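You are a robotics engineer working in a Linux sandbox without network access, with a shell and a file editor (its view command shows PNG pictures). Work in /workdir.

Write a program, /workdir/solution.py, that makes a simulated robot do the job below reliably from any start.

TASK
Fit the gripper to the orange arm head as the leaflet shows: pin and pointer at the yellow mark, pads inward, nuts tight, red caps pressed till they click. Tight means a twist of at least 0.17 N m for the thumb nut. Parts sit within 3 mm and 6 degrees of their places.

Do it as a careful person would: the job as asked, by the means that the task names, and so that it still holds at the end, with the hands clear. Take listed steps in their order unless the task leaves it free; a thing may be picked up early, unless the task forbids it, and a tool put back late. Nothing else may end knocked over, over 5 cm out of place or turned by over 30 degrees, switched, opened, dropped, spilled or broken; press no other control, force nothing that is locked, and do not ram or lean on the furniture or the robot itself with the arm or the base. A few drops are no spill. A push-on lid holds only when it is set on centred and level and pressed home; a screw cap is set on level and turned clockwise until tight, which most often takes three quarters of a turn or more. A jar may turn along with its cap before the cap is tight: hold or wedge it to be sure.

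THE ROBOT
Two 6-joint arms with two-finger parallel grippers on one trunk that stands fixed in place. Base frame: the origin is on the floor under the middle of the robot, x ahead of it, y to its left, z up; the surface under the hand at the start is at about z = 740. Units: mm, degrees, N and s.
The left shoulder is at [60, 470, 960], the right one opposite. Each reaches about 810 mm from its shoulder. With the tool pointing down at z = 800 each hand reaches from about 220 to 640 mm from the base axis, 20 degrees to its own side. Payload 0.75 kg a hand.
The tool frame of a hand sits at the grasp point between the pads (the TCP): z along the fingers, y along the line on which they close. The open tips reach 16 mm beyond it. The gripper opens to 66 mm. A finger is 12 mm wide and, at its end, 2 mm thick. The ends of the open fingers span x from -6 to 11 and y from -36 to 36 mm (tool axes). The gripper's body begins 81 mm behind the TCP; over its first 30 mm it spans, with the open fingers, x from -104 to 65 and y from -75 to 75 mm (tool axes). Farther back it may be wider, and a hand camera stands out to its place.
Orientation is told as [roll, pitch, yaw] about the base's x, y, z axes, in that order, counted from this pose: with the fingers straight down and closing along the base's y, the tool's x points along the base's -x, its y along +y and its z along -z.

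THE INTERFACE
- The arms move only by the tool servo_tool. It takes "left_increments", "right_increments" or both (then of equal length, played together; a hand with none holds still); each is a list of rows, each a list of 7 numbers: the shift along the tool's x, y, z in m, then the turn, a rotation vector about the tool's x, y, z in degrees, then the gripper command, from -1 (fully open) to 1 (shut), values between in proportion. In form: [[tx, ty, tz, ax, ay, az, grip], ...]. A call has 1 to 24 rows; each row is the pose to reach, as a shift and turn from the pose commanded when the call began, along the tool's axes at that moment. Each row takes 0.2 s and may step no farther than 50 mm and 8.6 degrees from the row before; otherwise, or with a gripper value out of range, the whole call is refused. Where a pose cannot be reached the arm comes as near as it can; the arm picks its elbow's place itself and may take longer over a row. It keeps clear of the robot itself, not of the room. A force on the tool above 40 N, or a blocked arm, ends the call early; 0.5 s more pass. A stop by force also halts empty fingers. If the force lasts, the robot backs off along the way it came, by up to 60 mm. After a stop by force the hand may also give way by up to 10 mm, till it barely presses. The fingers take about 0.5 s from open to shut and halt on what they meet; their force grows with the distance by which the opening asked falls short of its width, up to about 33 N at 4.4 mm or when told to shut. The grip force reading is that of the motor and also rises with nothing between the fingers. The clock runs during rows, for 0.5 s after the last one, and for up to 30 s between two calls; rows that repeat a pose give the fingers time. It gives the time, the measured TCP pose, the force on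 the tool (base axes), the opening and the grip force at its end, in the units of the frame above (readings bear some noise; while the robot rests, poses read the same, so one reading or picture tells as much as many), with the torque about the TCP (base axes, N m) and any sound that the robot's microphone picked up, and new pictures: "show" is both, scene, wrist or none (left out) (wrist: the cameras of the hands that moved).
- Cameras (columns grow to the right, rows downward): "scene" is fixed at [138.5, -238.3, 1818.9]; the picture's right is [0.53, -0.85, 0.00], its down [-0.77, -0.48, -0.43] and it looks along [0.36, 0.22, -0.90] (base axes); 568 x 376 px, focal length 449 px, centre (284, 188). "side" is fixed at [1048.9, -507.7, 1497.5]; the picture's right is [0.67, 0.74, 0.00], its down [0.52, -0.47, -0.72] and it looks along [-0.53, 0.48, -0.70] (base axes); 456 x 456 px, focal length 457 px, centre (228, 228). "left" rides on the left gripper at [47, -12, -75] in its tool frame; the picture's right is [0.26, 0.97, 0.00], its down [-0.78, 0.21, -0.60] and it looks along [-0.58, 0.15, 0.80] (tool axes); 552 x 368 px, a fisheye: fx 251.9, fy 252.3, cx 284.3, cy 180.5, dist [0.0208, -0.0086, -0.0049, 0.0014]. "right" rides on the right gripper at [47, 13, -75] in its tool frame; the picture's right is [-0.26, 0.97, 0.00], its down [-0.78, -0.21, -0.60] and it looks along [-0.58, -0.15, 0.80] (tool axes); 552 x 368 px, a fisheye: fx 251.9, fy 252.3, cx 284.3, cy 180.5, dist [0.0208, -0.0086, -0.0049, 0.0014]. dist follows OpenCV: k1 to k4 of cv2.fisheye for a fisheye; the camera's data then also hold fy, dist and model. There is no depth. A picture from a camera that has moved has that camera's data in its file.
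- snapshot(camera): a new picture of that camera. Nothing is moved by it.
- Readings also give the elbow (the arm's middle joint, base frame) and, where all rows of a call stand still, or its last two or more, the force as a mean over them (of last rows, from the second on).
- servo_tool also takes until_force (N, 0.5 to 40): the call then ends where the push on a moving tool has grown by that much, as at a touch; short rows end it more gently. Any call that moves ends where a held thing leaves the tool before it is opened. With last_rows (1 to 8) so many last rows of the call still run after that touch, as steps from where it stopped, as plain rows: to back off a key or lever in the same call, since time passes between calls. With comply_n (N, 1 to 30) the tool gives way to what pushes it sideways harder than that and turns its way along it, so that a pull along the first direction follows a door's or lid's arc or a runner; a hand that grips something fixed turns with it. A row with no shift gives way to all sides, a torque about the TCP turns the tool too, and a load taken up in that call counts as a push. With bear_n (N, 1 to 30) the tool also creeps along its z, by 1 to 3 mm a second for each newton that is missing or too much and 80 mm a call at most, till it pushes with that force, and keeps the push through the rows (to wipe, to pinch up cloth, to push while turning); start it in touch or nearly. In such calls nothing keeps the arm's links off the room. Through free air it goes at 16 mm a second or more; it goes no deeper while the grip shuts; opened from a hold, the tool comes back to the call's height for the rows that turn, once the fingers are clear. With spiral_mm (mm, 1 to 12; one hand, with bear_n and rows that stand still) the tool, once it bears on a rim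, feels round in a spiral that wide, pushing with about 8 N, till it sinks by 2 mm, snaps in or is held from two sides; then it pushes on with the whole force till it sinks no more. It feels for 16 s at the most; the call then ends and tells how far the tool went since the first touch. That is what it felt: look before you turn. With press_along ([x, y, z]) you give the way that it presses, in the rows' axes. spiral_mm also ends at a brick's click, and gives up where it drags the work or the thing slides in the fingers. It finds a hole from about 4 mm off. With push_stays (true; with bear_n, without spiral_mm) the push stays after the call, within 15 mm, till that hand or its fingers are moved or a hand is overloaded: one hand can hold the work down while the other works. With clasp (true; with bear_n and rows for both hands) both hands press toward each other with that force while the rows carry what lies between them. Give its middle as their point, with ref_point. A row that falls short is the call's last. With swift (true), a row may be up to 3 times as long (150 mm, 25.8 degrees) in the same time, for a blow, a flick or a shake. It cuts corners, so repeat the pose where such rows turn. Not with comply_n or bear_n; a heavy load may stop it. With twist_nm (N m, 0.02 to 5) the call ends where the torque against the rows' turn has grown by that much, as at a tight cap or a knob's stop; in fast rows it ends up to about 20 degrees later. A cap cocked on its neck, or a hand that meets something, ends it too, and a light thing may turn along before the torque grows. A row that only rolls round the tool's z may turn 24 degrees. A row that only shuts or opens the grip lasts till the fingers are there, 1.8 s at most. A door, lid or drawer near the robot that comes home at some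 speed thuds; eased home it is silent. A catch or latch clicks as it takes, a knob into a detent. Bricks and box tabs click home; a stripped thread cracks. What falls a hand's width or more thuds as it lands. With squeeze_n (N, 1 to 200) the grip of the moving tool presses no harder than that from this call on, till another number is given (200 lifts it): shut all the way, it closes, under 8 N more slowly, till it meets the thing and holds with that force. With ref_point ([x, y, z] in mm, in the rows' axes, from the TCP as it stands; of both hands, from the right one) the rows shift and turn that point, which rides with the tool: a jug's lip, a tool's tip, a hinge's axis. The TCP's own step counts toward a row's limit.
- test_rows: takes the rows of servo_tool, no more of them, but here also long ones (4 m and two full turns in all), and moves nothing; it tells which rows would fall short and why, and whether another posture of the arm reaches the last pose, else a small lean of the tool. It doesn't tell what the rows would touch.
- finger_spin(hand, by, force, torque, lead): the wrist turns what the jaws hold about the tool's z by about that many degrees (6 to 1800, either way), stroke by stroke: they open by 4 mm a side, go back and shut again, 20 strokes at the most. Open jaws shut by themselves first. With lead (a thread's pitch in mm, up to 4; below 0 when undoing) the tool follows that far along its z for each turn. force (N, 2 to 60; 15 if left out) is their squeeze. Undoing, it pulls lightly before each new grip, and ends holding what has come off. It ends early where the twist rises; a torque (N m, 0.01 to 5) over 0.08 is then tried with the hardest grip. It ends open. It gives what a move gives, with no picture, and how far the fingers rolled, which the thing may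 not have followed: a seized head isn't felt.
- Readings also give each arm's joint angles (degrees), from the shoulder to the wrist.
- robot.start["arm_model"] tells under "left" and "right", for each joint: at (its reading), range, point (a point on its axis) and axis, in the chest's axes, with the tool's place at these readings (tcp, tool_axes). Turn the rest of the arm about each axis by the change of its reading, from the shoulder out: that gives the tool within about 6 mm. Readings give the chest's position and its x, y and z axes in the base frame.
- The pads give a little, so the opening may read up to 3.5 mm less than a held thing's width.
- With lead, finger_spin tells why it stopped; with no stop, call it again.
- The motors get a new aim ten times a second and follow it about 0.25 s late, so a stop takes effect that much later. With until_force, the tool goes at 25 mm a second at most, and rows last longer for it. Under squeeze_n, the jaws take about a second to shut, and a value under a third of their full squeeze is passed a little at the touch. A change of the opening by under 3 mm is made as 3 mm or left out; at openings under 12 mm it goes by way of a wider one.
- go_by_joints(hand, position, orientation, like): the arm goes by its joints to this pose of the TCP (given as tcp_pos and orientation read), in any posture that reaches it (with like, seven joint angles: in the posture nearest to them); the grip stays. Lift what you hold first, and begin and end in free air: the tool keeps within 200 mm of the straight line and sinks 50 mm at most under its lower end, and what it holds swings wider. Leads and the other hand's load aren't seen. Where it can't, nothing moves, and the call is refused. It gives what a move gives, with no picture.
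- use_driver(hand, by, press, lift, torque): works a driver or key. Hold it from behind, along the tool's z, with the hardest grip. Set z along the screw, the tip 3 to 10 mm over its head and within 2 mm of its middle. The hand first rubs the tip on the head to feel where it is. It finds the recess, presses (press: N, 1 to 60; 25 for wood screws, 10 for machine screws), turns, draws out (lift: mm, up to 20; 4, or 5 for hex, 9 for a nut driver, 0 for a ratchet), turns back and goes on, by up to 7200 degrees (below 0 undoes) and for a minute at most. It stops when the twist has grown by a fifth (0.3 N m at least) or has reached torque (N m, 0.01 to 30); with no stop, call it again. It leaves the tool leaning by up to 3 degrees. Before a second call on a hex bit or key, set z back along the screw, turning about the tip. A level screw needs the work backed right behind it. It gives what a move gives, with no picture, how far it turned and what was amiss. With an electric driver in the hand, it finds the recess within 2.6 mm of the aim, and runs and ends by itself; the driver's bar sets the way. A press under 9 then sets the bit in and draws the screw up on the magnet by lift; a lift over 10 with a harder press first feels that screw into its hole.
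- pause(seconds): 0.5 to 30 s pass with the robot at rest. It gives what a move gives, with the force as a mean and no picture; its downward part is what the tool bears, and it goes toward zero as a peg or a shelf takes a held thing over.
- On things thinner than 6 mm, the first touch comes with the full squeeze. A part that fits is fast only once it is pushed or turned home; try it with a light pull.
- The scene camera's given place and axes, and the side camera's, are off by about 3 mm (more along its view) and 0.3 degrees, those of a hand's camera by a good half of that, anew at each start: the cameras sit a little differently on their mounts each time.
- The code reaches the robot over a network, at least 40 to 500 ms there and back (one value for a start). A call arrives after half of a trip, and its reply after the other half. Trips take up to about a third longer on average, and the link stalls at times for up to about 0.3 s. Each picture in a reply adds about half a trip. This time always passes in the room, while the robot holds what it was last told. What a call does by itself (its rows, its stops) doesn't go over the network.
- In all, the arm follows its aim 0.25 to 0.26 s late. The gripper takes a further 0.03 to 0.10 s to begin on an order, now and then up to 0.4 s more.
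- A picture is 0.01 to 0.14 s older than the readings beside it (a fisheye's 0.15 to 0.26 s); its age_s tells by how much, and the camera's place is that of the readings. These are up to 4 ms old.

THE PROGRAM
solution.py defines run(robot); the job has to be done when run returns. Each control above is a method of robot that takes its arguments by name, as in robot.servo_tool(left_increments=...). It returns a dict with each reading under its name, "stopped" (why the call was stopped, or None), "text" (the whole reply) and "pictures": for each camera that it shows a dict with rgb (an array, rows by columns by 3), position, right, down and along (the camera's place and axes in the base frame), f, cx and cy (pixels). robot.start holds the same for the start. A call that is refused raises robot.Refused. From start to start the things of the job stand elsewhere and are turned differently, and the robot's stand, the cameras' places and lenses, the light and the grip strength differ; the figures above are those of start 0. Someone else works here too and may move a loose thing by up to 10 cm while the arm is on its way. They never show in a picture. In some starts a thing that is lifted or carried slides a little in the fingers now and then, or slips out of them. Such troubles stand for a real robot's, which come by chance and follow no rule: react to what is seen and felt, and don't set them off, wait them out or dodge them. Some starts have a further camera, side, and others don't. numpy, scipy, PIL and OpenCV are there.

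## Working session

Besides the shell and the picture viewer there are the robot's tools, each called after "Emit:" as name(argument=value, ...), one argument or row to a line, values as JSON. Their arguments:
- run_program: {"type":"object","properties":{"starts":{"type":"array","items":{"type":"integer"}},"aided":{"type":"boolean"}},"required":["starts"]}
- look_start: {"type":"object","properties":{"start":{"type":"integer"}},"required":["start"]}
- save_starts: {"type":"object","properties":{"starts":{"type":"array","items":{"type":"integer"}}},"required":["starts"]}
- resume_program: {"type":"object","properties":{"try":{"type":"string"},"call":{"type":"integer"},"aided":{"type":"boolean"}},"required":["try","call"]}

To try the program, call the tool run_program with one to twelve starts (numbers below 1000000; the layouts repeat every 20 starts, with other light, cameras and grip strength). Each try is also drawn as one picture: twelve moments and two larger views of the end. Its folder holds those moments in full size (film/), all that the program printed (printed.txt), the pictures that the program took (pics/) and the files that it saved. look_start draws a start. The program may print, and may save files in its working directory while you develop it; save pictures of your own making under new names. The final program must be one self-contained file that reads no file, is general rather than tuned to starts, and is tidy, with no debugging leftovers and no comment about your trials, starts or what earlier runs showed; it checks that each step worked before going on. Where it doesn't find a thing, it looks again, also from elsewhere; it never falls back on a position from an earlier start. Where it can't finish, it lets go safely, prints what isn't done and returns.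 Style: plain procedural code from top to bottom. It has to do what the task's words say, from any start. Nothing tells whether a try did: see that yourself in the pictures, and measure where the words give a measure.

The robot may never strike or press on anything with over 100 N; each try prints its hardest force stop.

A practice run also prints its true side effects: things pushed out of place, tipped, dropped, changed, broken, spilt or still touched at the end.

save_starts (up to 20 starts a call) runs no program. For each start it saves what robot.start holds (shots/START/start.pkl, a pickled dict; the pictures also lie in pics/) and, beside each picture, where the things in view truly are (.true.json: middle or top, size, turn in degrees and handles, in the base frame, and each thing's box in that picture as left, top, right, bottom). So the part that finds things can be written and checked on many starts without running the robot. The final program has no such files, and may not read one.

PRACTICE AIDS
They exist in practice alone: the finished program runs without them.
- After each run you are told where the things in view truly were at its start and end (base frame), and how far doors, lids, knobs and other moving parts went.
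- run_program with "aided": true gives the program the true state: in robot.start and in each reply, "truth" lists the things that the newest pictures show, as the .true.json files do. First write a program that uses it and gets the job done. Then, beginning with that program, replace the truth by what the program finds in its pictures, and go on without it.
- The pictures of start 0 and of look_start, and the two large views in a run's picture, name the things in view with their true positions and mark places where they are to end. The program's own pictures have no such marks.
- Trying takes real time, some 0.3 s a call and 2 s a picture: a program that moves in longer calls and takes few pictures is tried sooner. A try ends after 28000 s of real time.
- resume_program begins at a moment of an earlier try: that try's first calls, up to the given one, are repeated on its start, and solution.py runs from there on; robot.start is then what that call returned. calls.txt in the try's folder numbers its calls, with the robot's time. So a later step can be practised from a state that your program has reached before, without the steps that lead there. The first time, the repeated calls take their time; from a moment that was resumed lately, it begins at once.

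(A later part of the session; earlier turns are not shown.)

Emit:
run_program(
  starts=[248,249,250,251,252,254,255,256,257,259,273,278],
)

```text
start 248: the program ran to its end; ended at 1294 s after 623 calls; force stops 0; side effects: none; picture: runs/037_start248/film.png
truly, at the start (base frame, mm): centring ring middle [350.0, 133.0, 752.0], turned -173.0 degrees; index pin middle [443.0, 319.0, 752.0], turned 132.0 degrees; adaptor plate middle [402.0, 214.0, 746.0], turned -11.0 degrees; gripper body middle [639.0, 214.0, 774.0], turned -150.0 degrees; thick washer middle [298.0, -166.0, 744.0], turned -85.0 degrees; gripper finger middle [311.0, -19.0, 767.0], turned -58.0 degrees; thick washer middle [647.0, -293.0, 744.0], turned 33.0 degrees; gripper finger middle [425.0, -298.0, 767.0], turned 86.0 degrees; thumb nut middle [530.0, -196.0, 752.0], turned 142.0 degrees; lock cap middle [505.0, -149.0, 748.0], turned 79.0 degrees; thumb nut middle [426.0, -151.0, 752.0], turned -36.0 degrees; lock cap middle [591.0, -220.0, 748.0], turned -56.0 degrees
truly, at the end (base frame, mm): centring ring middle [490.0, 20.0, 839.0], turned -116.0 degrees; index pin middle [490.0, -15.0, 838.0], turned 36.0 degrees; adaptor plate middle [490.0, 20.0, 846.0], turned -90.0 degrees; gripper body middle [490.0, 13.0, 886.0], turned -90.0 degrees; thick washer middle [490.0, 80.0, 864.0], turned -40.0 degrees; gripper finger middle [454.0, 19.0, 927.0], turned 90.0 degrees; thick washer middle [490.0, -40.0, 864.0], turned 62.0 degrees; gripper finger middle [524.0, 20.0, 927.0], turned -89.0 degrees; thumb nut middle [490.0, -40.0, 881.0], turned 136.0 degrees; lock cap middle [533.0, 20.0, 921.0], turned -1.0 degrees; thumb nut middle [490.0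, 80.0, 881.0], turned -154.0 degrees; lock cap middle [447.0, 20.0, 921.0], turned -92.0 degrees

start 249: the program ran to its end; ended at 1319 s after 707 calls; force stops 0; side effects: none; picture: runs/037_start249/film.png
truly, at the start (base frame, mm): centring ring middle [362.0, 353.0, 752.0], turned -158.0 degrees; index pin middle [325.0, 113.0, 752.0], turned 87.0 degrees; adaptor plate middle [413.0, 224.0, 746.0], turned 161.0 degrees; gripper body middle [621.0, 264.0, 774.0], turned -29.0 degrees; thick washer middle [537.0, -358.0, 744.0], turned 107.0 degrees; gripper finger middle [557.0, -154.0, 767.0], turned -159.0 degrees; thick washer middle [367.0, -351.0, 744.0], turned -50.0 degrees; gripper finger middle [651.0, -194.0, 767.0], turned 139.0 degrees; thumb nut middle [351.0, -77.0, 752.0], turned -93.0 degrees; lock cap middle [625.0, -139.0, 748.0], turned -90.0 degrees; thumb nut middle [411.0, -212.0, 752.0], turned -117.0 degrees; lock cap middle [611.0, -303.0, 748.0], turned -108.0 degrees
truly, at the end (base frame, mm): centring ring middle [490.0, 20.0, 839.0], turned -63.0 degrees; adaptor plate middle [490.0, 19.0, 846.0], turned -90.0 degrees; gripper body middle [490.0, 14.0, 886.0], turned -90.0 degrees; thick washer middle [490.0, -40.0, 864.0], turned -178.0 degrees; gripper finger middle [524.0, 21.0, 927.0], turned -89.0 degrees; thick washer middle [490.0, 80.0, 864.0], turned 14.0 degrees; gripper finger middle [454.0, 20.0, 927.0], turned 89.0 degrees; thumb nut middle [490.0, 80.0, 881.0], turned -75.0 degrees; lock cap middle [447.0, 21.0, 921.0], turned -78.0 degrees; thumb nut middle [490.0, -40.0, 881.0], turned -86.0 degrees; lock cap middle [533.0, 20.0, 921.0], turned 177.0 degrees
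Trying again: the ring is not where it was seen

start 250: the program ran to its end; ended at 1316 s after 687 calls; force stops 0; side effects: none; picture: runs/037_start250/film.png
truly, at the start (base frame, mm): centring ring middle [348.0, -6.0, 752.0], turned 175.0 degrees; index pin middle [304.0, 156.0, 752.0], turned -84.0 degrees; adaptor plate middle [411.0, 225.0, 746.0], turned 166.0 degrees; gripper body middle [692.0, 219.0, 774.0], turned 168.0 degrees; thick washer middle [360.0, -362.0, 744.0], turned -147.0 degrees; gripper finger middle [367.0, -285.0, 767.0], turned -159.0 degrees; thick washer middle [390.0, -233.0, 744.0], turned -79.0 degrees; gripper finger middle [502.0, -334.0, 767.0], turned -28.0 degrees; thumb nut middle [380.0, -160.0, 752.0], turned 170.0 degrees; lock cap middle [532.0, -179.0, 748.0], turned 51.0 degrees; thumb nut middle [549.0, -271.0, 752.0], turned 67.0 degrees; lock cap middle [444.0, -191.0, 748.0], turned -30.0 degrees
truly, at the end (base frame, mm): centring ring middle [490.0, 20.0, 839.0], turned -146.0 degrees; adaptor plate middle [490.0, 20.0, 846.0], turned -90.0 degrees; gripper body middle [490.0, 13.0, 886.0], turned -90.0 degrees; thick washer middle [490.0, 80.0, 864.0], turned -83.0 degrees; gripper finger middle [455.0, 20.0, 927.0], turned 91.0 degrees; thick washer middle [490.0, -40.0, 864.0], turned 29.0 degrees; gripper finger middle [525.0, 21.0, 927.0], turned -89.0 degrees; thumb nut middle [490.0, 80.0, 881.0], turned -168.0 degrees; lock cap middle [447.0, 20.0, 921.0], turned 13.0 degrees; thumb nut middle [490.0, -40.0, 881.0], turned 63.0 degrees; lock cap middle [533.0, 21.0, 921.0], turned -142.0 degrees
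Trying again: the ring is not where it was seen

start 251: the program ran to its end; ended at 1294 s after 698 calls; force stops 0; side effects: none; picture: runs/037_start251/film.png
truly, at the start (base frame, mm): centring ring middle [539.0, 251.0, 752.0], turned 67.0 degrees; index pin middle [337.0, 78.0, 752.0], turned -14.0 degrees; adaptor plate middle [385.0, 462.0, 746.0], turned 91.0 degrees; gripper body middle [516.0, 355.0, 774.0], turned -180.0 degrees; thick washer middle [370.0, -205.0, 744.0], turned 151.0 degrees; gripper finger middle [365.0, -112.0, 767.0], turned -74.0 degrees; thick washer middle [425.0, -153.0, 744.0], turned -131.0 degrees; gripper finger middle [652.0, -49.0, 767.0], turned -80.0 degrees; thumb nut middle [440.0, -75.0, 752.0], turned -93.0 degrees; lock cap middle [613.0, -111.0, 748.0], turned -9.0 degrees; thumb nut middle [419.0, -294.0, 752.0], turned 71.0 degrees; lock cap middle [475.0, -204.0, 748.0], turned 36.0 degrees
truly, at the end (base frame, mm): centring ring middle [490.0, 120.0, 839.0], turned 115.0 degrees; index pin middle [490.0, 85.0, 838.0], turned -10.0 degrees; adaptor plate middle [490.0, 120.0, 846.0], turned -90.0 degrees; gripper body middle [490.0, 113.0, 886.0], turned -90.0 degrees; thick washer middle [490.0, 180.0, 864.0], turned -165.0 degrees; gripper finger middle [524.0, 120.0, 927.0], turned -89.0 degrees; thick washer middle [490.0, 60.0, 864.0], turned 133.0 degrees; gripper finger middle [455.0, 120.0, 927.0], turned 90.0 degrees; thumb nut middle [490.0, 60.0, 881.0], turned -94.0 degrees; lock cap middle [533.0, 120.0, 921.0], turned -150.0 degrees; thumb nut middle [490.0, 180.0, 881.0], turned 127.0 degrees; lock cap middle [447.0, 120.0, 921.0], turned 146.0 degrees

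start 252: the program ran to its end; ended at 1434 s after 837 calls; force stops 0; side effects: none; picture: runs/037_start252/film.png
truly, at the start (base frame, mm): centring ring middle [371.0, 276.0, 752.0], turned -60.0 degrees; index pin middle [424.0, 283.0, 752.0], turned 1.0 degrees; adaptor plate middle [391.0, 422.0, 746.0], turned -32.0 degrees; gripper body middle [584.0, 335.0, 774.0], turned -121.0 degrees; thick washer middle [549.0, -264.0, 744.0], turned 74.0 degrees; gripper finger middle [369.0, 148.0, 767.0], turned 158.0 degrees; thick washer middle [344.0, 30.0, 744.0], turned -23.0 degrees; gripper finger middle [449.0, -345.0, 767.0], turned 165.0 degrees; thumb nut middle [315.0, -64.0, 752.0], turned 178.0 degrees; lock cap middle [614.0, -99.0, 748.0], turned -140.0 degrees; thumb nut middle [457.0, -173.0, 752.0], turned -171.0 degrees; lock cap middle [486.0, -216.0, 748.0], turned 18.0 degrees
truly, at the end (base frame, mm): centring ring middle [490.0, 70.0, 839.0], turned 4.0 degrees; index pin middle [490.0, 35.0, 838.0], turned 54.0 degrees; adaptor plate middle [491.0, 70.0, 846.0], turned -90.0 degrees; gripper body middle [491.0, 63.0, 886.0], turned -90.0 degrees; thick washer middle [490.0, 130.0, 864.0], turned 127.0 degrees; gripper finger middle [456.0, 70.0, 927.0], turned 90.0 degrees; thick washer middle [490.0, 10.0, 864.0], turned -75.0 degrees; gripper finger middle [526.0, 70.0, 927.0], turned -89.0 degrees; thumb nut middle [490.0, 10.0, 881.0], turned -140.0 degrees; lock cap middle [534.0, 70.0, 921.0], turned 119.0 degrees; thumb nut middle [490.0, 130.0, 881.0], turned -128.0 degrees; lock cap middle [448.0, 70.0, 921.0], turned -83.0 degrees
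Trying again: the nut is not tight

start 254: the program ran to its end; ended at 876 s after 346 calls; force stops 0; side effects: none; picture: runs/037_start254/film.png
truly, at the start (base frame, mm): centring ring middle [349.0, 347.0, 752.0], turned -86.0 degrees; index pin middle [381.0, 226.0, 752.0], turned -139.0 degrees; adaptor plate middle [465.0, 332.0, 746.0], turned -92.0 degrees; gripper body middle [640.0, 406.0, 774.0], turned -61.0 degrees; thick washer middle [625.0, -108.0, 744.0], turned -159.0 degrees; gripper finger middle [348.0, -247.0, 767.0], turned 123.0 degrees; thick washer middle [537.0, -234.0, 744.0], turned 24.0 degrees; gripper finger middle [481.0, -118.0, 767.0], turned 128.0 degrees; thumb nut middle [440.0, -50.0, 752.0], turned -155.0 degrees; lock cap middle [548.0, -120.0, 748.0], turned 174.0 degrees; thumb nut middle [350.0, -138.0, 752.0], turned 111.0 degrees; lock cap middle [572.0, -79.0, 748.0], turned -140.0 degrees
truly, at the end (base frame, mm): centring ring middle [487.0, 70.0, 847.0], turned 110.0 degrees; index pin middle [490.0, 35.0, 838.0], turned 146.0 degrees; adaptor plate middle [465.0, 332.0, 746.0], turned -92.0 degrees; gripper body middle [640.0, 406.0, 774.0], turned -61.0 degrees; thick washer middle [625.0, -108.0, 744.0], turned -159.0 degrees; gripper finger middle [348.0, -247.0, 767.0], turned 123.0 degrees; thick washer middle [537.0, -234.0, 744.0], turned 24.0 degrees; gripper finger middle [481.0, -118.0, 767.0], turned 128.0 degrees; thumb nut middle [440.0, -50.0, 752.0], turned -155.0 degrees; lock cap middle [548.0, -120.0, 748.0], turned 174.0 degrees; thumb nut middle [350.0, -138.0, 752.0], turned 111.0 degrees; lock cap middle [572.0, -79.0, 748.0], turned -140.0 degrees
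Trying again: the ring is not between the fingers
Trying again: the ring does not show in its seat
Trying again: the ring is not where it was seen
Trying again: the ring is not where it was seen
Trying again: the ring is not where it was seen
Not done: ring, plate, body, washer, washer, nut, nut, finger, finger, cap, cap (the ring was not found)

start 255: the program ran to its end; ended at 1331 s after 693 calls; force stops 0; side effects: none; picture: runs/037_start255/film.png
truly, at the start (base frame, mm): centring ring middle [352.0, -76.0, 752.0], turned 34.0 degrees; index pin middle [333.0, 250.0, 752.0], turned -172.0 degrees; adaptor plate middle [371.0, 364.0, 746.0], turned 123.0 degrees; gripper body middle [629.0, 277.0, 774.0], turned 156.0 degrees; thick washer middle [312.0, -126.0, 744.0], turned -29.0 degrees; gripper finger middle [476.0, -110.0, 767.0], turned -121.0 degrees; thick washer middle [369.0, -296.0, 744.0], turned -9.0 degrees; gripper finger middle [501.0, -178.0, 767.0], turned -97.0 degrees; thumb nut middle [497.0, -225.0, 752.0], turned -148.0 degrees; lock cap middle [537.0, -129.0, 748.0], turned -62.0 degrees; thumb nut middle [480.0, -311.0, 752.0], turned 143.0 degrees; lock cap middle [618.0, -310.0, 748.0], turned 25.0 degrees
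truly, at the end (base frame, mm): centring ring middle [490.0, 20.0, 839.0], turned 49.0 degrees; adaptor plate middle [489.0, 20.0, 846.0], turned -90.0 degrees; gripper body middle [490.0, 13.0, 886.0], turned -90.0 degrees; thick washer middle [490.0, 80.0, 864.0], turned -4.0 degrees; gripper finger middle [455.0, 20.0, 927.0], turned 90.0 degrees; thick washer middle [490.0, -40.0, 864.0], turned -80.0 degrees; gripper finger middle [524.0, 21.0, 927.0], turned -88.0 degrees; thumb nut middle [490.0, -40.0, 881.0], turned -176.0 degrees; lock cap middle [533.0, 20.0, 921.0], turned -163.0 degrees; thumb nut middle [490.0, 80.0, 881.0], turned 43.0 degrees; lock cap middle [447.0, 20.0, 921.0], turned 79.0 degrees
Trying again: the finger is not where it was seen
Trying again: the finger is not where it was seen

start 256: the program ran to its end; ended at 450 s after 214 calls; force stops 0; side effects: none; picture: runs/037_start256/film.png
truly, at the start (base frame, mm): centring ring middle [674.0, 218.0, 752.0], turned -167.0 degrees; index pin middle [278.0, 178.0, 752.0], turned -143.0 degrees; adaptor plate middle [350.0, 321.0, 746.0], turned 75.0 degrees; gripper body middle [508.0, 379.0, 774.0], turned -72.0 degrees; thick washer middle [293.0, -97.0, 744.0], turned -150.0 degrees; gripper finger middle [454.0, -100.0, 767.0], turned -9.0 degrees; thick washer middle [289.0, 89.0, 744.0], turned -144.0 degrees; gripper finger middle [490.0, -246.0, 767.0], turned -68.0 degrees; thumb nut middle [482.0, -150.0, 752.0], turned 1.0 degrees; lock cap middle [545.0, -81.0, 748.0], turned 135.0 degrees; thumb nut middle [323.0, -159.0, 752.0], turned 132.0 degrees; lock cap middle [632.0, -178.0, 748.0], turned -102.0 degrees
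truly, at the end (base frame, mm): centring ring middle [748.0, 173.0, 752.0], turned -167.0 degrees; index pin middle [440.0, 35.0, 838.0], turned -62.0 degrees; adaptor plate middle [350.0, 321.0, 746.0], turned 75.0 degrees; gripper body middle [508.0, 379.0, 774.0], turned -72.0 degrees; thick washer middle [293.0, -97.0, 744.0], turned -150.0 degrees; gripper finger middle [454.0, -100.0, 767.0], turned -9.0 degrees; thick washer middle [289.0, 89.0, 744.0], turned -144.0 degrees; gripper finger middle [490.0, -246.0, 767.0], turned -68.0 degrees; thumb nut middle [482.0, -150.0, 752.0], turned 1.0 degrees; lock cap middle [545.0, -81.0, 748.0], turned 135.0 degrees; thumb nut middle [323.0, -159.0, 752.0], turned 132.0 degrees; lock cap middle [632.0, -178.0, 748.0], turned -102.0 degrees
Trying again: the ring is not where it was seen
Trying again: no hand can take and fit the ring
Trying again: no hand can take and fit the ring
Trying again: no hand can take and fit the ring
Trying again: no hand can take and fit the ring
Trying again: no hand can take and fit the ring
Not done: ring, plate, body, washer, washer, nut, nut, finger, finger, cap, cap (no hand can take and fit the ring)

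start 257: the program ran to its end; ended at 1351 s after 667 calls; force stops 0; side effects: none; picture: runs/037_start257/film.png
truly, at the start (base frame, mm): centring ring middle [315.0, 187.0, 752.0], turned 17.0 degrees; index pin middle [427.0, 402.0, 752.0], turned -20.0 degrees; adaptor plate middle [504.0, 250.0, 746.0], turned -125.0 degrees; gripper body middle [709.0, 286.0, 774.0], turned 147.0 degrees; thick washer middle [389.0, 201.0, 744.0], turned -160.0 degrees; gripper finger middle [350.0, -224.0, 767.0], turned -57.0 degrees; thick washer middle [308.0, 83.0, 744.0], turned 27.0 degrees; gripper finger middle [363.0, -377.0, 767.0], turned -90.0 degrees; thumb nut middle [332.0, -76.0, 752.0], turned 163.0 degrees; lock cap middle [503.0, -220.0, 748.0], turned 86.0 degrees; thumb nut middle [330.0, -127.0, 752.0], turned -166.0 degrees; lock cap middle [495.0, -302.0, 748.0], turned 166.0 degrees
truly, at the end (base frame, mm): centring ring middle [490.0, 20.0, 839.0], turned -58.0 degrees; index pin middle [490.0, -15.0, 838.0], turned 10.0 degrees; adaptor plate middle [491.0, 20.0, 846.0], turned -90.0 degrees; gripper body middle [490.0, 13.0, 886.0], turned -90.0 degrees; thick washer middle [490.0, 80.0, 864.0], turned 139.0 degrees; gripper finger middle [524.0, 20.0, 927.0], turned -89.0 degrees; thick washer middle [490.0, -39.0, 864.0], turned 2.0 degrees; gripper finger middle [455.0, 20.0, 927.0], turned 90.0 degrees; thumb nut middle [490.0, -40.0, 881.0], turned -161.0 degrees; lock cap middle [447.0, 20.0, 921.0], turned 140.0 degrees; thumb nut middle [490.0, 80.0, 881.0], turned -144.0 degrees; lock cap middle [533.0, 20.0, 921.0], turned 68.0 degrees

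start 259: the program ran to its end; ended at 1523 s after 738 calls; force stops 0; side effects: none; picture: runs/037_start259/film.png
truly, at the start (base frame, mm): centring ring middle [322.0, -25.0, 752.0], turned 25.0 degrees; index pin middle [321.0, 37.0, 752.0], turned -14.0 degrees; adaptor plate middle [414.0, 262.0, 746.0], turned -38.0 degrees; gripper body middle [635.0, 251.0, 774.0], turned -107.0 degrees; thick washer middle [423.0, -343.0, 744.0], turned 65.0 degrees; gripper finger middle [640.0, -185.0, 767.0], turned -52.0 degrees; thick washer middle [470.0, -151.0, 744.0], turned 3.0 degrees; gripper finger middle [536.0, -258.0, 767.0], turned -124.0 degrees; thumb nut middle [351.0, -107.0, 752.0], turned -162.0 degrees; lock cap middle [536.0, -131.0, 748.0], turned -113.0 degrees; thumb nut middle [405.0, -180.0, 752.0], turned 27.0 degrees; lock cap middle [468.0, -287.0, 748.0], turned 166.0 degrees
truly, at the end (base frame, mm): centring ring middle [490.0, 20.0, 839.0], turned 74.0 degrees; index pin middle [490.0, -15.0, 838.0], turned 49.0 degrees; adaptor plate middle [491.0, 20.0, 846.0], turned -90.0 degrees; gripper body middle [490.0, 13.0, 886.0], turned -91.0 degrees; thick washer middle [490.0, -40.0, 864.0], turned 14.0 degrees; gripper finger middle [455.0, 21.0, 927.0], turned 90.0 degrees; thick washer middle [491.0, 80.0, 864.0], turned 41.0 degrees; gripper finger middle [525.0, 20.0, 927.0], turned -89.0 degrees; thumb nut middle [490.0, -40.0, 881.0], turned -122.0 degrees; lock cap middle [533.0, 20.0, 921.0], turned 158.0 degrees; thumb nut middle [490.0, 80.0, 881.0], turned 63.0 degrees; lock cap middle [447.0, 20.0, 921.0], turned 80.0 degrees

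start 273: the program ran to its end; ended at 1770 s after 954 calls; force stops 0; side effects: none; picture: runs/037_start273/film.png
truly, at the start (base frame, mm): centring ring middle [394.0, -70.0, 752.0], turned -128.0 degrees; index pin middle [349.0, 59.0, 752.0], turned -78.0 degrees; adaptor plate middle [442.0, 193.0, 746.0], turned 97.0 degrees; gripper body middle [632.0, 242.0, 774.0], turned 31.0 degrees; thick washer middle [717.0, -223.0, 744.0], turned 172.0 degrees; gripper finger middle [373.0, -320.0, 767.0], turned -33.0 degrees; thick washer middle [415.0, -204.0, 744.0], turned -172.0 degrees; gripper finger middle [564.0, -197.0, 767.0], turned -141.0 degrees; thumb nut middle [469.0, -200.0, 752.0], turned 77.0 degrees; lock cap middle [549.0, -253.0, 748.0], turned 2.0 degrees; thumb nut middle [526.0, -316.0, 752.0], turned 126.0 degrees; lock cap middle [692.0, -283.0, 748.0], turned 37.0 degrees
truly, at the end (base frame, mm): centring ring middle [540.0, -30.0, 839.0], turned 179.0 degrees; index pin middle [540.0, -65.0, 838.0], turned -110.0 degrees; adaptor plate middle [540.0, -30.0, 846.0], turned -90.0 degrees; gripper body middle [540.0, -37.0, 886.0], turned -90.0 degrees; thick washer middle [540.0, 30.0, 864.0], turned 99.0 degrees; gripper finger middle [575.0, -29.0, 927.0], turned -91.0 degrees; thick washer middle [540.0, -90.0, 864.0], turned 147.0 degrees; gripper finger middle [505.0, -29.0, 927.0], turned 90.0 degrees; thumb nut middle [540.0, -90.0, 881.0], turned 125.0 degrees; lock cap middle [497.0, -30.0, 921.0], turned 42.0 degrees; thumb nut middle [540.0, 30.0, 881.0], turned 30.0 degrees; lock cap middle [583.0, -29.0, 921.0], turned 86.0 degrees
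Trying again: the fingers did not get round the washer
Trying again: the right arm was stopped: stopped in row 6 (right hand): the held thing left the tool; the commanded pose is now the measured one
Trying again: the cap does not come to rest over its seat
Trying again: the cap does not come to rest over its seat
Trying again: the cap does not come to rest over its seat

start 278: the program ran to its end; ended at 1432 s after 803 calls; force stops 0; side effects: none; picture: runs/037_start278/film.png
truly, at the start (base frame, mm): centring ring middle [399.0, -36.0, 752.0], turned 119.0 degrees; index pin middle [366.0, 91.0, 752.0], turned -111.0 degrees; adaptor plate middle [453.0, 246.0, 746.0], turned 127.0 degrees; gripper body middle [651.0, 137.0, 774.0], turned 19.0 degrees; thick washer middle [425.0, -310.0, 744.0], turned -38.0 degrees; gripper finger middle [682.0, -397.0, 767.0], turned 8.0 degrees; thick washer middle [594.0, -286.0, 744.0], turned -147.0 degrees; gripper finger middle [395.0, -254.0, 767.0], turned 76.0 degrees; thumb nut middle [472.0, -200.0, 752.0], turned -130.0 degrees; lock cap middle [534.0, -324.0, 748.0], turned -127.0 degrees; thumb nut middle [618.0, -358.0, 752.0], turned -54.0 degrees; lock cap middle [556.0, -474.0, 748.0], turned 12.0 degrees
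truly, at the end (base frame, mm): centring ring middle [540.0, -80.0, 839.0], turned 123.0 degrees; index pin middle [540.0, -115.0, 838.0], turned 158.0 degrees; adaptor plate middle [540.0, -80.0, 846.0], turned -90.0 degrees; gripper body middle [540.0, -87.0, 886.0], turned -90.0 degrees; thick washer middle [540.0, -20.0, 864.0], turned -169.0 degrees; gripper finger middle [505.0, -80.0, 927.0], turned 90.0 degrees; thick washer middle [540.0, -140.0, 864.0], turned -132.0 degrees; gripper finger middle [575.0, -80.0, 927.0], turned -91.0 degrees; thumb nut middle [540.0, -20.0, 881.0], turned 165.0 degrees; lock cap middle [583.0, -80.0, 921.0], turned -51.0 degrees; thumb nut middle [540.0, -140.0, 881.0], turned -33.0 degrees; lock cap middle [497.0, -80.0, 921.0], turned -18.0 degrees
Trying again: the fingers did not get round the body
Trying again: the cap does not come to rest over its seat
```

```bash
cd /workdir; ls runs/037_start254 runs/037_start254/pics | head -150 | tr '\n' ' '; echo; head -c 1500 runs/037_start254/calls.txt
```

```text
runs/037_start254: calls.txt film film.png pics printed.txt solution.py  runs/037_start254/pics: 000_left.json 000_left.png 000_right.json 000_right.png 000_scene.json 000_scene.png 000_side.json 000_side.png 003_scene.json 003_scene.png 007_left.json 007_left.png 011_left.json 011_left.png 016_left.json 016_left.png 020_left.json 020_left.png 024_left.json 024_left.png 028_left.json 028_left.png 032_left.json 032_left.png 035_left.json 035_left.png 042_right.json 042_right.png 046_right.json 046_right.png 050_right.json 050_right.png 054_right.json 054_right.png 058_right.json 058_right.png 062_right.json 062_right.png 066_right.json 066_right.png 069_right.json 069_right.png 075_left.json 075_left.png 079_left.json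 079_left.png 086_left.json 086_left.png 090_left.json 090_left.png 098_left.json 098_left.png 102_left.json 102_left.png 105_left.json 105_left.png 109_left.json 109_left.png 113_left.json 113_left.png 122_left.json 122_left.png 125_left.json 125_left.png 129_left.json 129_left.png 132_left.json 132_left.png 136_left.json 136_left.png 141_left.json 141_left.png 144_left.json 144_left.png 151_left.json 151_left.png 156_left.json 156_left.png 169_left.json 169_left.png 173_left.json 173_left.png 176_left.json 176_left.png 179_left.json 179_left.png 183_left.json 183_left.png 186_left.json 186_left.png 190_left.json 190_left.png 194_left.json 194_left.png 198_left.json 198_left.png 201_left.json 201_left.png 204_left.json 204_left.png 209_left.json 209_left.png 212_left.json 212_left.png 217_left.json 217_left.png 220_left.json 220_left.png 223_left.json 223_left.png 229_right.json 229_right.png 232_right.json 232_right.png 235_right.json 235_right.png 241_left.json 241_left.png 244_left.json 244_left.png 247_left.json 247_left.png 253_right.json 253_right.png 256_right.json 256_right.png 259_right.json 259_right.png 265_left.json 265_left.png 268_left.json 268_left.png 271_left.json 271_left.png 277_right.json 277_right.png 280_right.json 280_right.png 283_right.json 283_right.png 289_left.json 
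1 1.8 s go_by_joints
2 3.9 s go_by_joints
3 4.2 s snapshot
4 9.5 s servo_tool
5 10.8 s servo_tool
6 11.2 s snapshot
7 15.8 s servo_tool
8 17.1 s servo_tool
9 17.5 s snapshot
10 23.8 s servo_tool
11 25.6 s servo_tool
12 26.9 s servo_tool
13 27.3 s snapshot
14 32.7 s servo_tool
15 34.0 s servo_tool
16 34.5 s snapshot
17 38.4 s servo_tool
18 39.7 s servo_tool
19 40.1 s snapshot
20 44.1 s servo_tool
21 45.4 s servo_tool
22 45.9 s snapshot
23 48.4 s servo_tool
24 49.7 s servo_tool
25 50.1 s snapshot
26 52.5 s servo_tool
27 53.7 s servo_tool
28 54.1 s snapshot
29 58.9 s servo_tool
30 60.0 s go_by_joints
31 64.1 s servo_tool
32 65.4 s servo_tool
33 65.7 s snapshot
34 69.4 s servo_tool
35 70.7 s servo_tool
36 71.2 s snapshot
37 76.3 s servo_tool
38 77.6 s servo_tool
39 78.0 s snapshot
40 81.5 s servo_tool
41 82.8 s servo_tool
42 83.2 s snapshot
43 86.4 s servo_tool
44 87.7 s servo_tool
45 88.1 s snapshot
46 92.8 s servo_tool
47 94.1 s servo_tool
48 94.5 s snapshot
49 96.9 s servo_tool
50 98.1 s servo_tool
51 98.6 s snapshot
52 101.0 s servo_tool
53 102.2 s servo_tool
54 102.7 s snapshot
55 125.9 s servo_tool
56 127.0 s go_by_joints
57 130.8 s servo_tool
58 132.0 s servo_tool
59 132.4 s snapshot
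60 136.2 s servo_tool
61 140.6 s servo_tool
62 141.0 s snapshot
63 142.5 s servo_tool
64 143.8 s servo_tool
65 145.9 s servo_tool
66 147.8 s servo_tool
67 149.9 s servo_tool
68 150.3 s snapshot
69 155.7 s servo_tool
70 157.0 s servo_tool
71 157.3 s snapshot
72 159.6 s servo_tool
73 161.9 s ser
```

View /workdir/runs/037_start254/film.png

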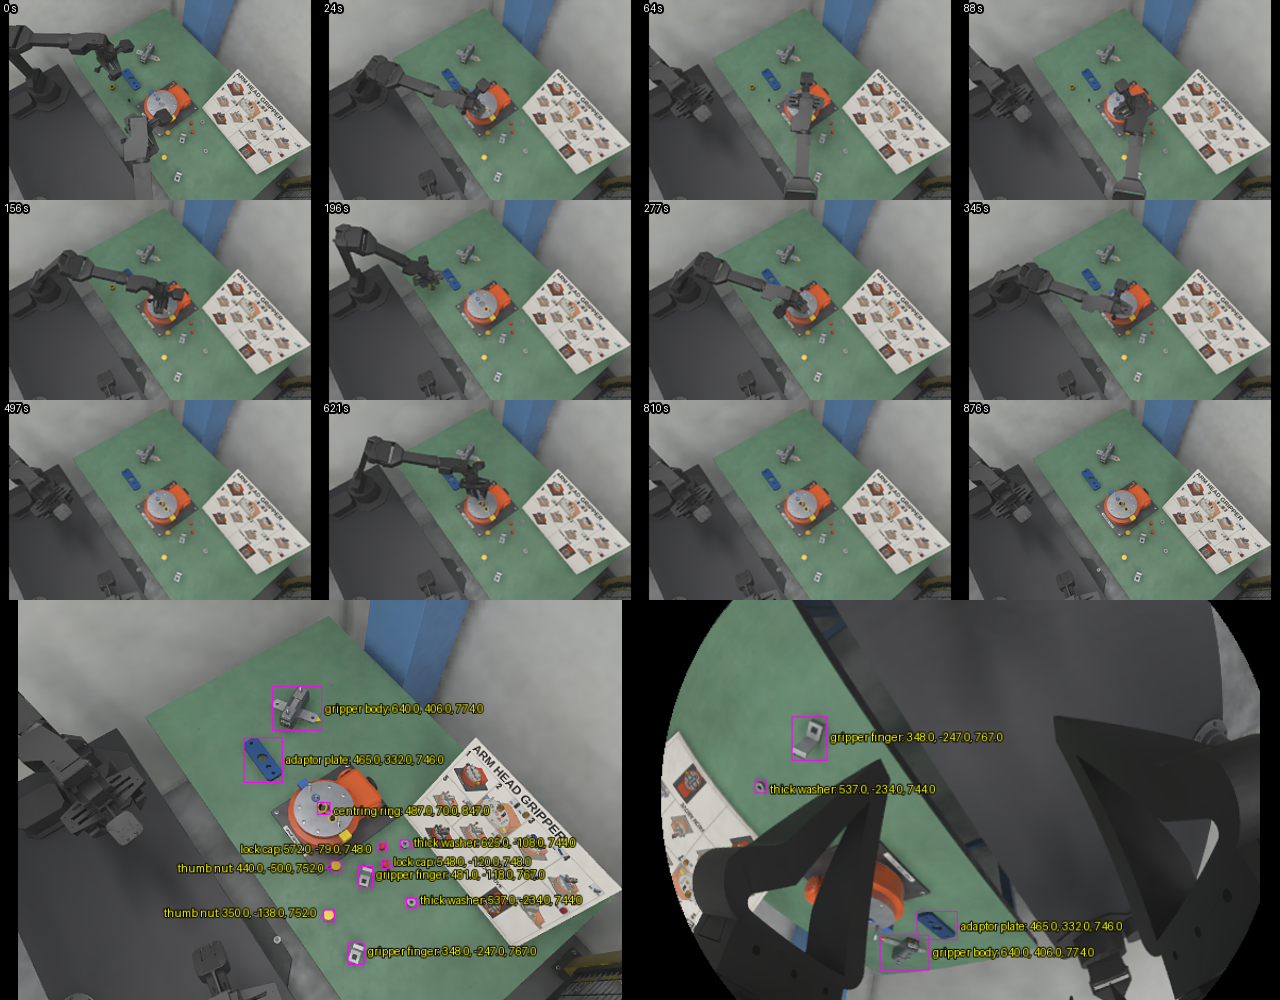

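View /workdir/runs/037_start256/film.png

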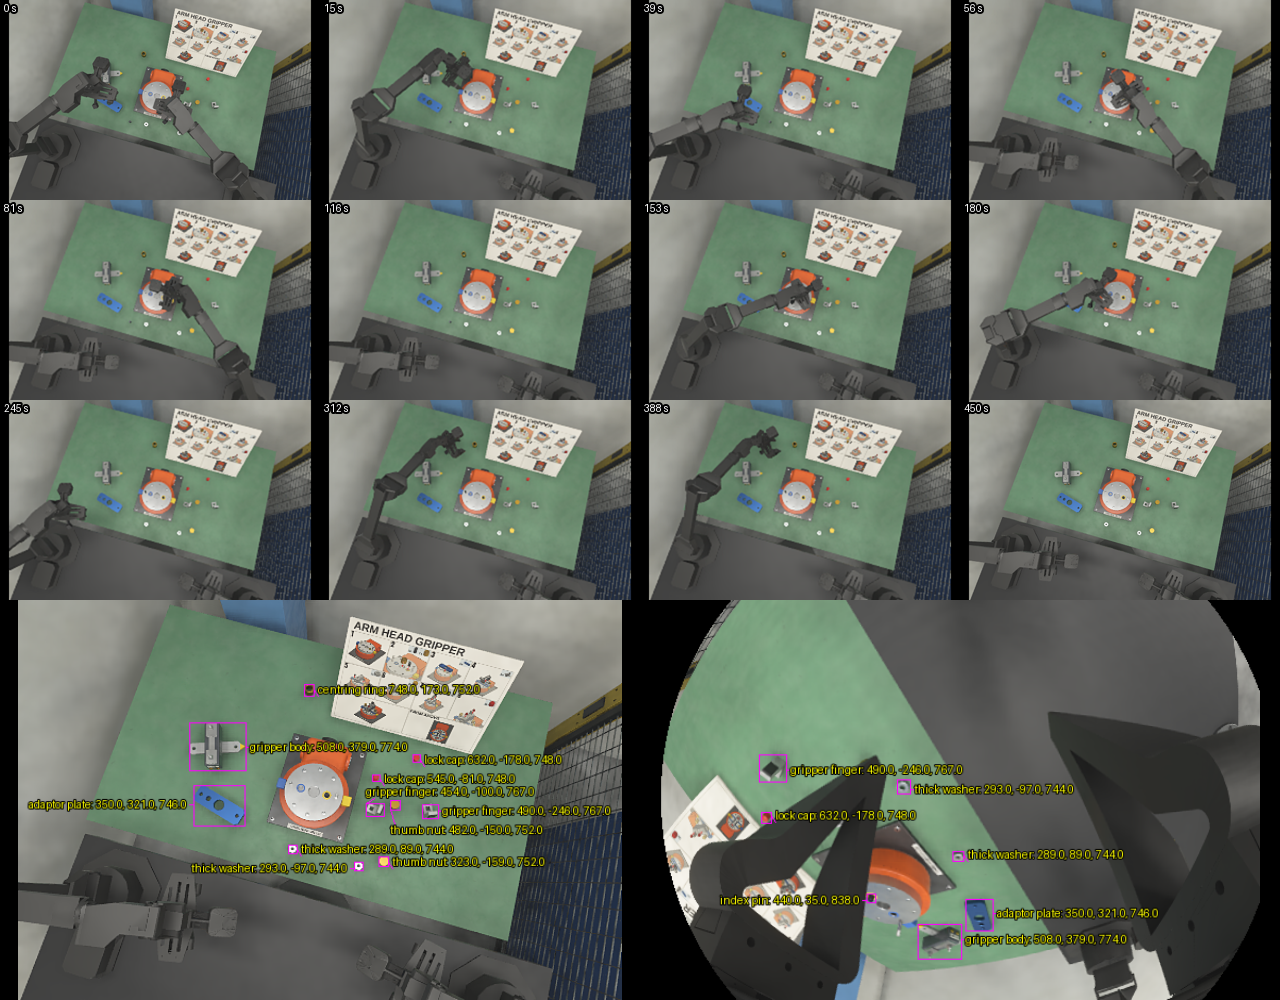

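```bash
cd /workdir && export OMP_NUM_THREADS=1 && cat > m37.py <<'E'
import sys,cv2,numpy as np,glob
run=sys.argv[1]; ns=sys.argv[2:]
ims=[]
for n in ns:
    f=glob.glob(f'/workdir/runs/{run}/pics/{int(n):03d}_*.png')[0]
    im=cv2.imread(f); im=im[:368,:552]; cv2.putText(im,f.split('/')[-1],(5,20),0,0.6,(0,0,255),2); ims.append(im)
while len(ims)%3: ims.append(0*ims[0])
cv2.imwrite('/workdir/view/a.png',np.vstack([np.hstack(ims[i:i+3]) for i in range(0,len(ims),3)]))
E
python m37.py 037_start254 109 113 122 125 129 132 136 141 144 151 156 169; awk '{print}' runs/037_start254/calls.txt | sed -n 85,140p | tr '\n' ';'
```

```text
85 185.6 s servo_tool;86 186.9 s servo_tool;87 187.3 s snapshot;88 191.1 s servo_tool;89 195.9 s servo_tool;90 196.2 s snapshot;91 197.8 s servo_tool;92 199.1 s servo_tool;93 200.4 s servo_tool;94 201.4 s servo_tool;95 203.5 s servo_tool;96 205.5 s servo_tool;97 207.9 s servo_tool;98 208.2 s snapshot;99 213.4 s servo_tool;100 215.1 s servo_tool;101 215.4 s snapshot;102 221.3 s servo_tool;103 222.6 s servo_tool;104 223.0 s snapshot;105 228.6 s servo_tool;106 229.9 s servo_tool;107 230.3 s snapshot;108 235.7 s servo_tool;109 237.0 s servo_tool;110 237.3 s snapshot;111 243.6 s servo_tool;112 247.6 s servo_tool;113 249.0 s servo_tool;114 249.4 s snapshot;115 252.5 s servo_tool;116 257.9 s servo_tool;117 258.3 s snapshot;118 259.8 s servo_tool;119 260.9 s servo_tool;120 263.0 s servo_tool;121 264.9 s servo_tool;122 267.1 s servo_tool;123 267.5 s snapshot;124 274.0 s servo_tool;125 275.8 s servo_tool;126 277.0 s servo_tool;127 277.4 s snapshot;128 279.6 s servo_tool;129 281.7 s servo_tool;130 283.8 s servo_tool;131 286.6 s servo_tool;132 289.5 s servo_tool;133 292.0 s servo_tool;134 294.6 s servo_tool;135 297.0 s servo_tool;136 298.2 s servo_tool;137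 299.7 s servo_tool;138 302.2 s servo_tool;139 302.6 s snapshot;140 308.4 s servo_tool;
```

View /workdir/view/a.png

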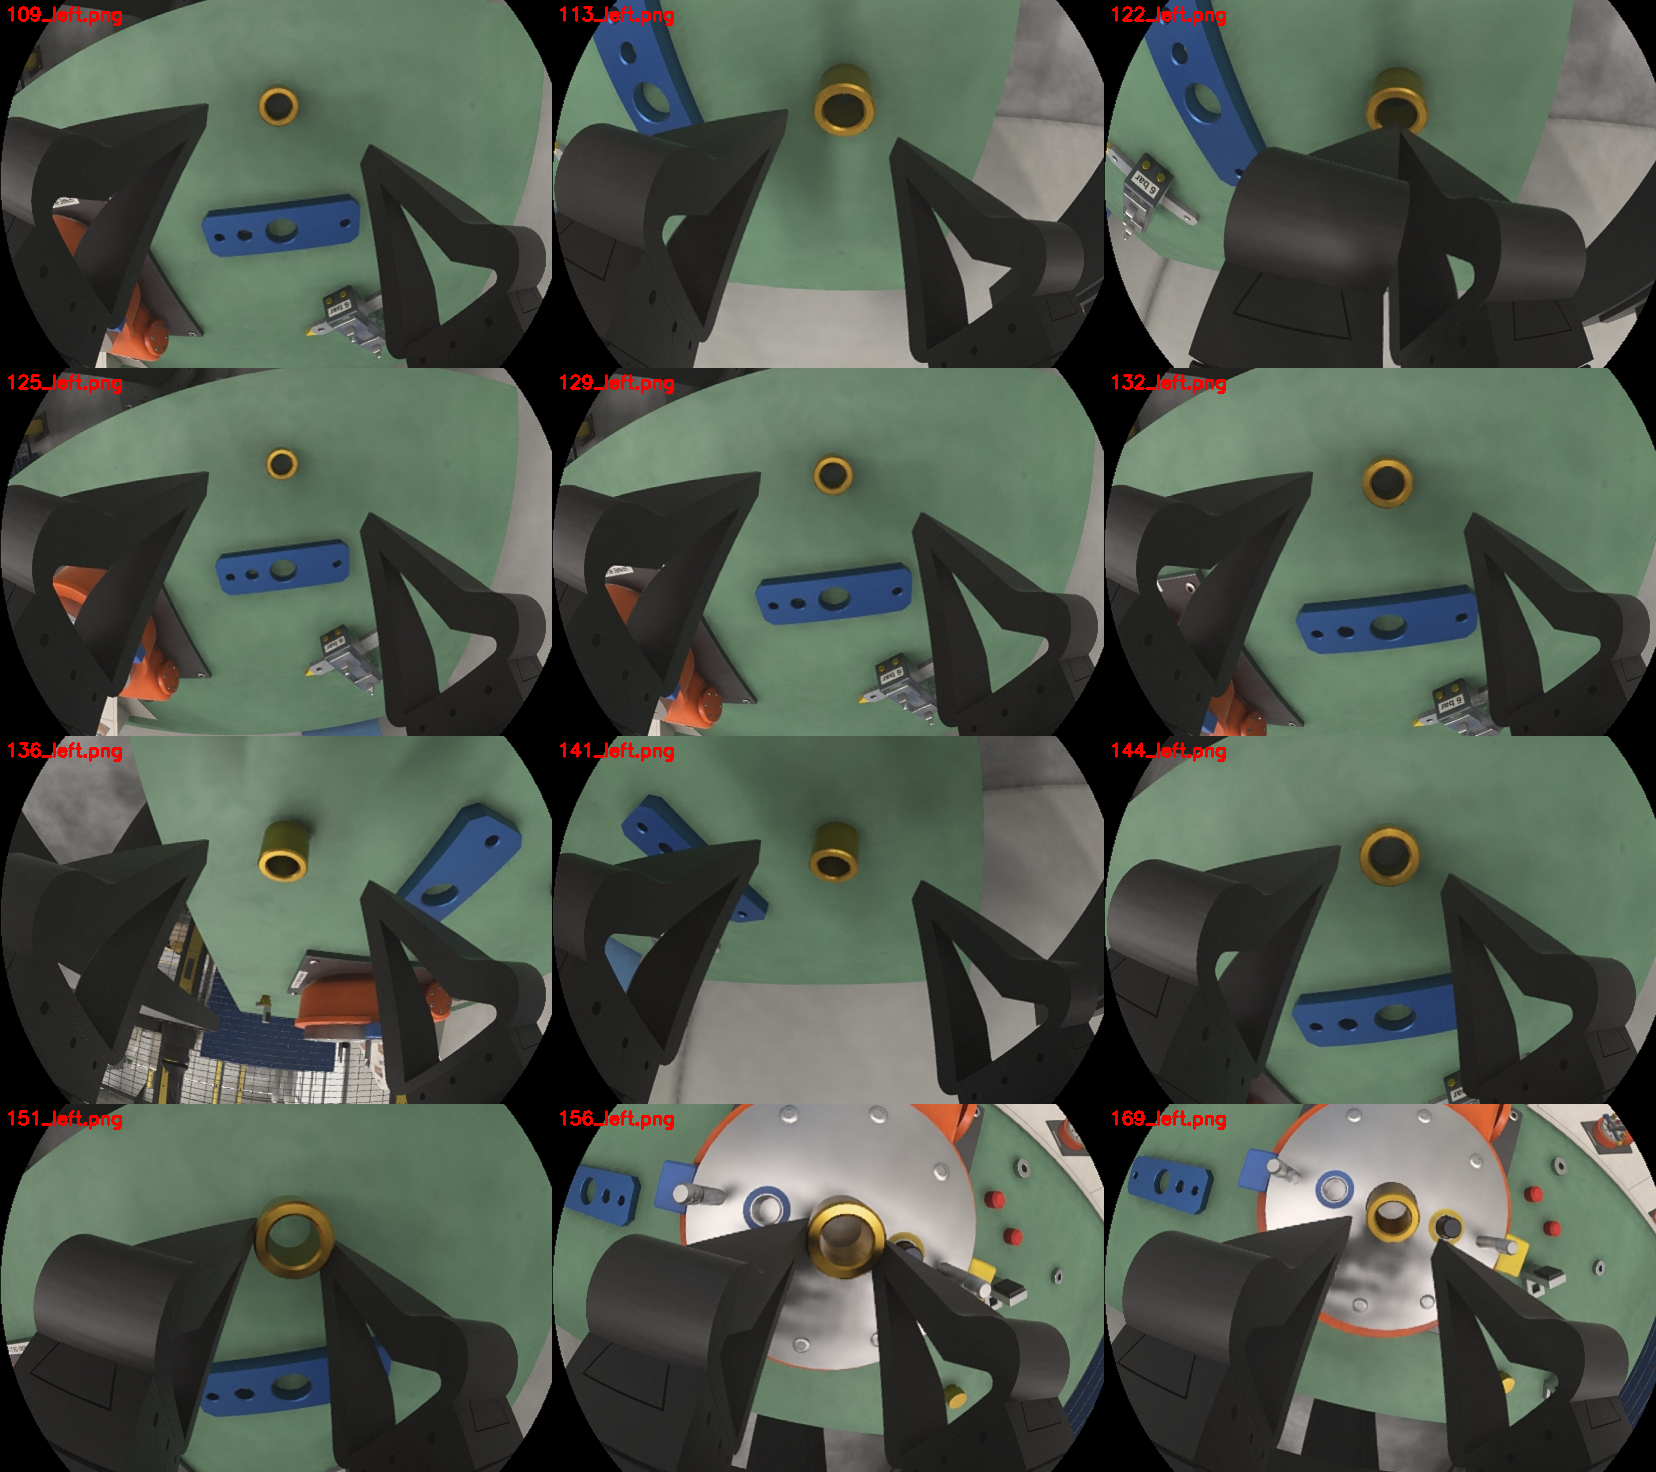

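```bash
cd /workdir && export OMP_NUM_THREADS=1 && python m37.py 037_start254 173 176 179 183 186 190 194 198 201 204 209 212; cat runs/037_start254/pics/169_left.json; cat runs/037_start254/printed.txt | cut -c1-300; ls runs/037_start254/film
```

```text
{"position": [475.9, 83.7, 990.9], "right": [0.3612, -0.9257, 0.1119], "down": [-0.9116, -0.3254, 0.251], "along": [-0.1959, -0.1928, -0.9615], "f": 251.9, "cx": 284.3, "cy": 180.5, "fy": 252.3, "dist": [0.0208, -0.0086, -0.0049, 0.0014], "model": "fisheye", "age_s": 0.195}Trying again: the ring is not between the fingers
Trying again: the ring does not show in its seat
Trying again: the ring is not where it was seen
Trying again: the ring is not where it was seen
Trying again: the ring is not where it was seen
Not done: ring, plate, body, washer, washer, nut, nut, finger, finger, cap, cap (the ring was not found)
00_0s.png
01_24s.png
02_64s.png
03_88s.png
04_156s.png
05_196s.png
06_277s.png
07_345s.png
08_497s.png
09_621s.png
10_810s.png
11_876s.png
```

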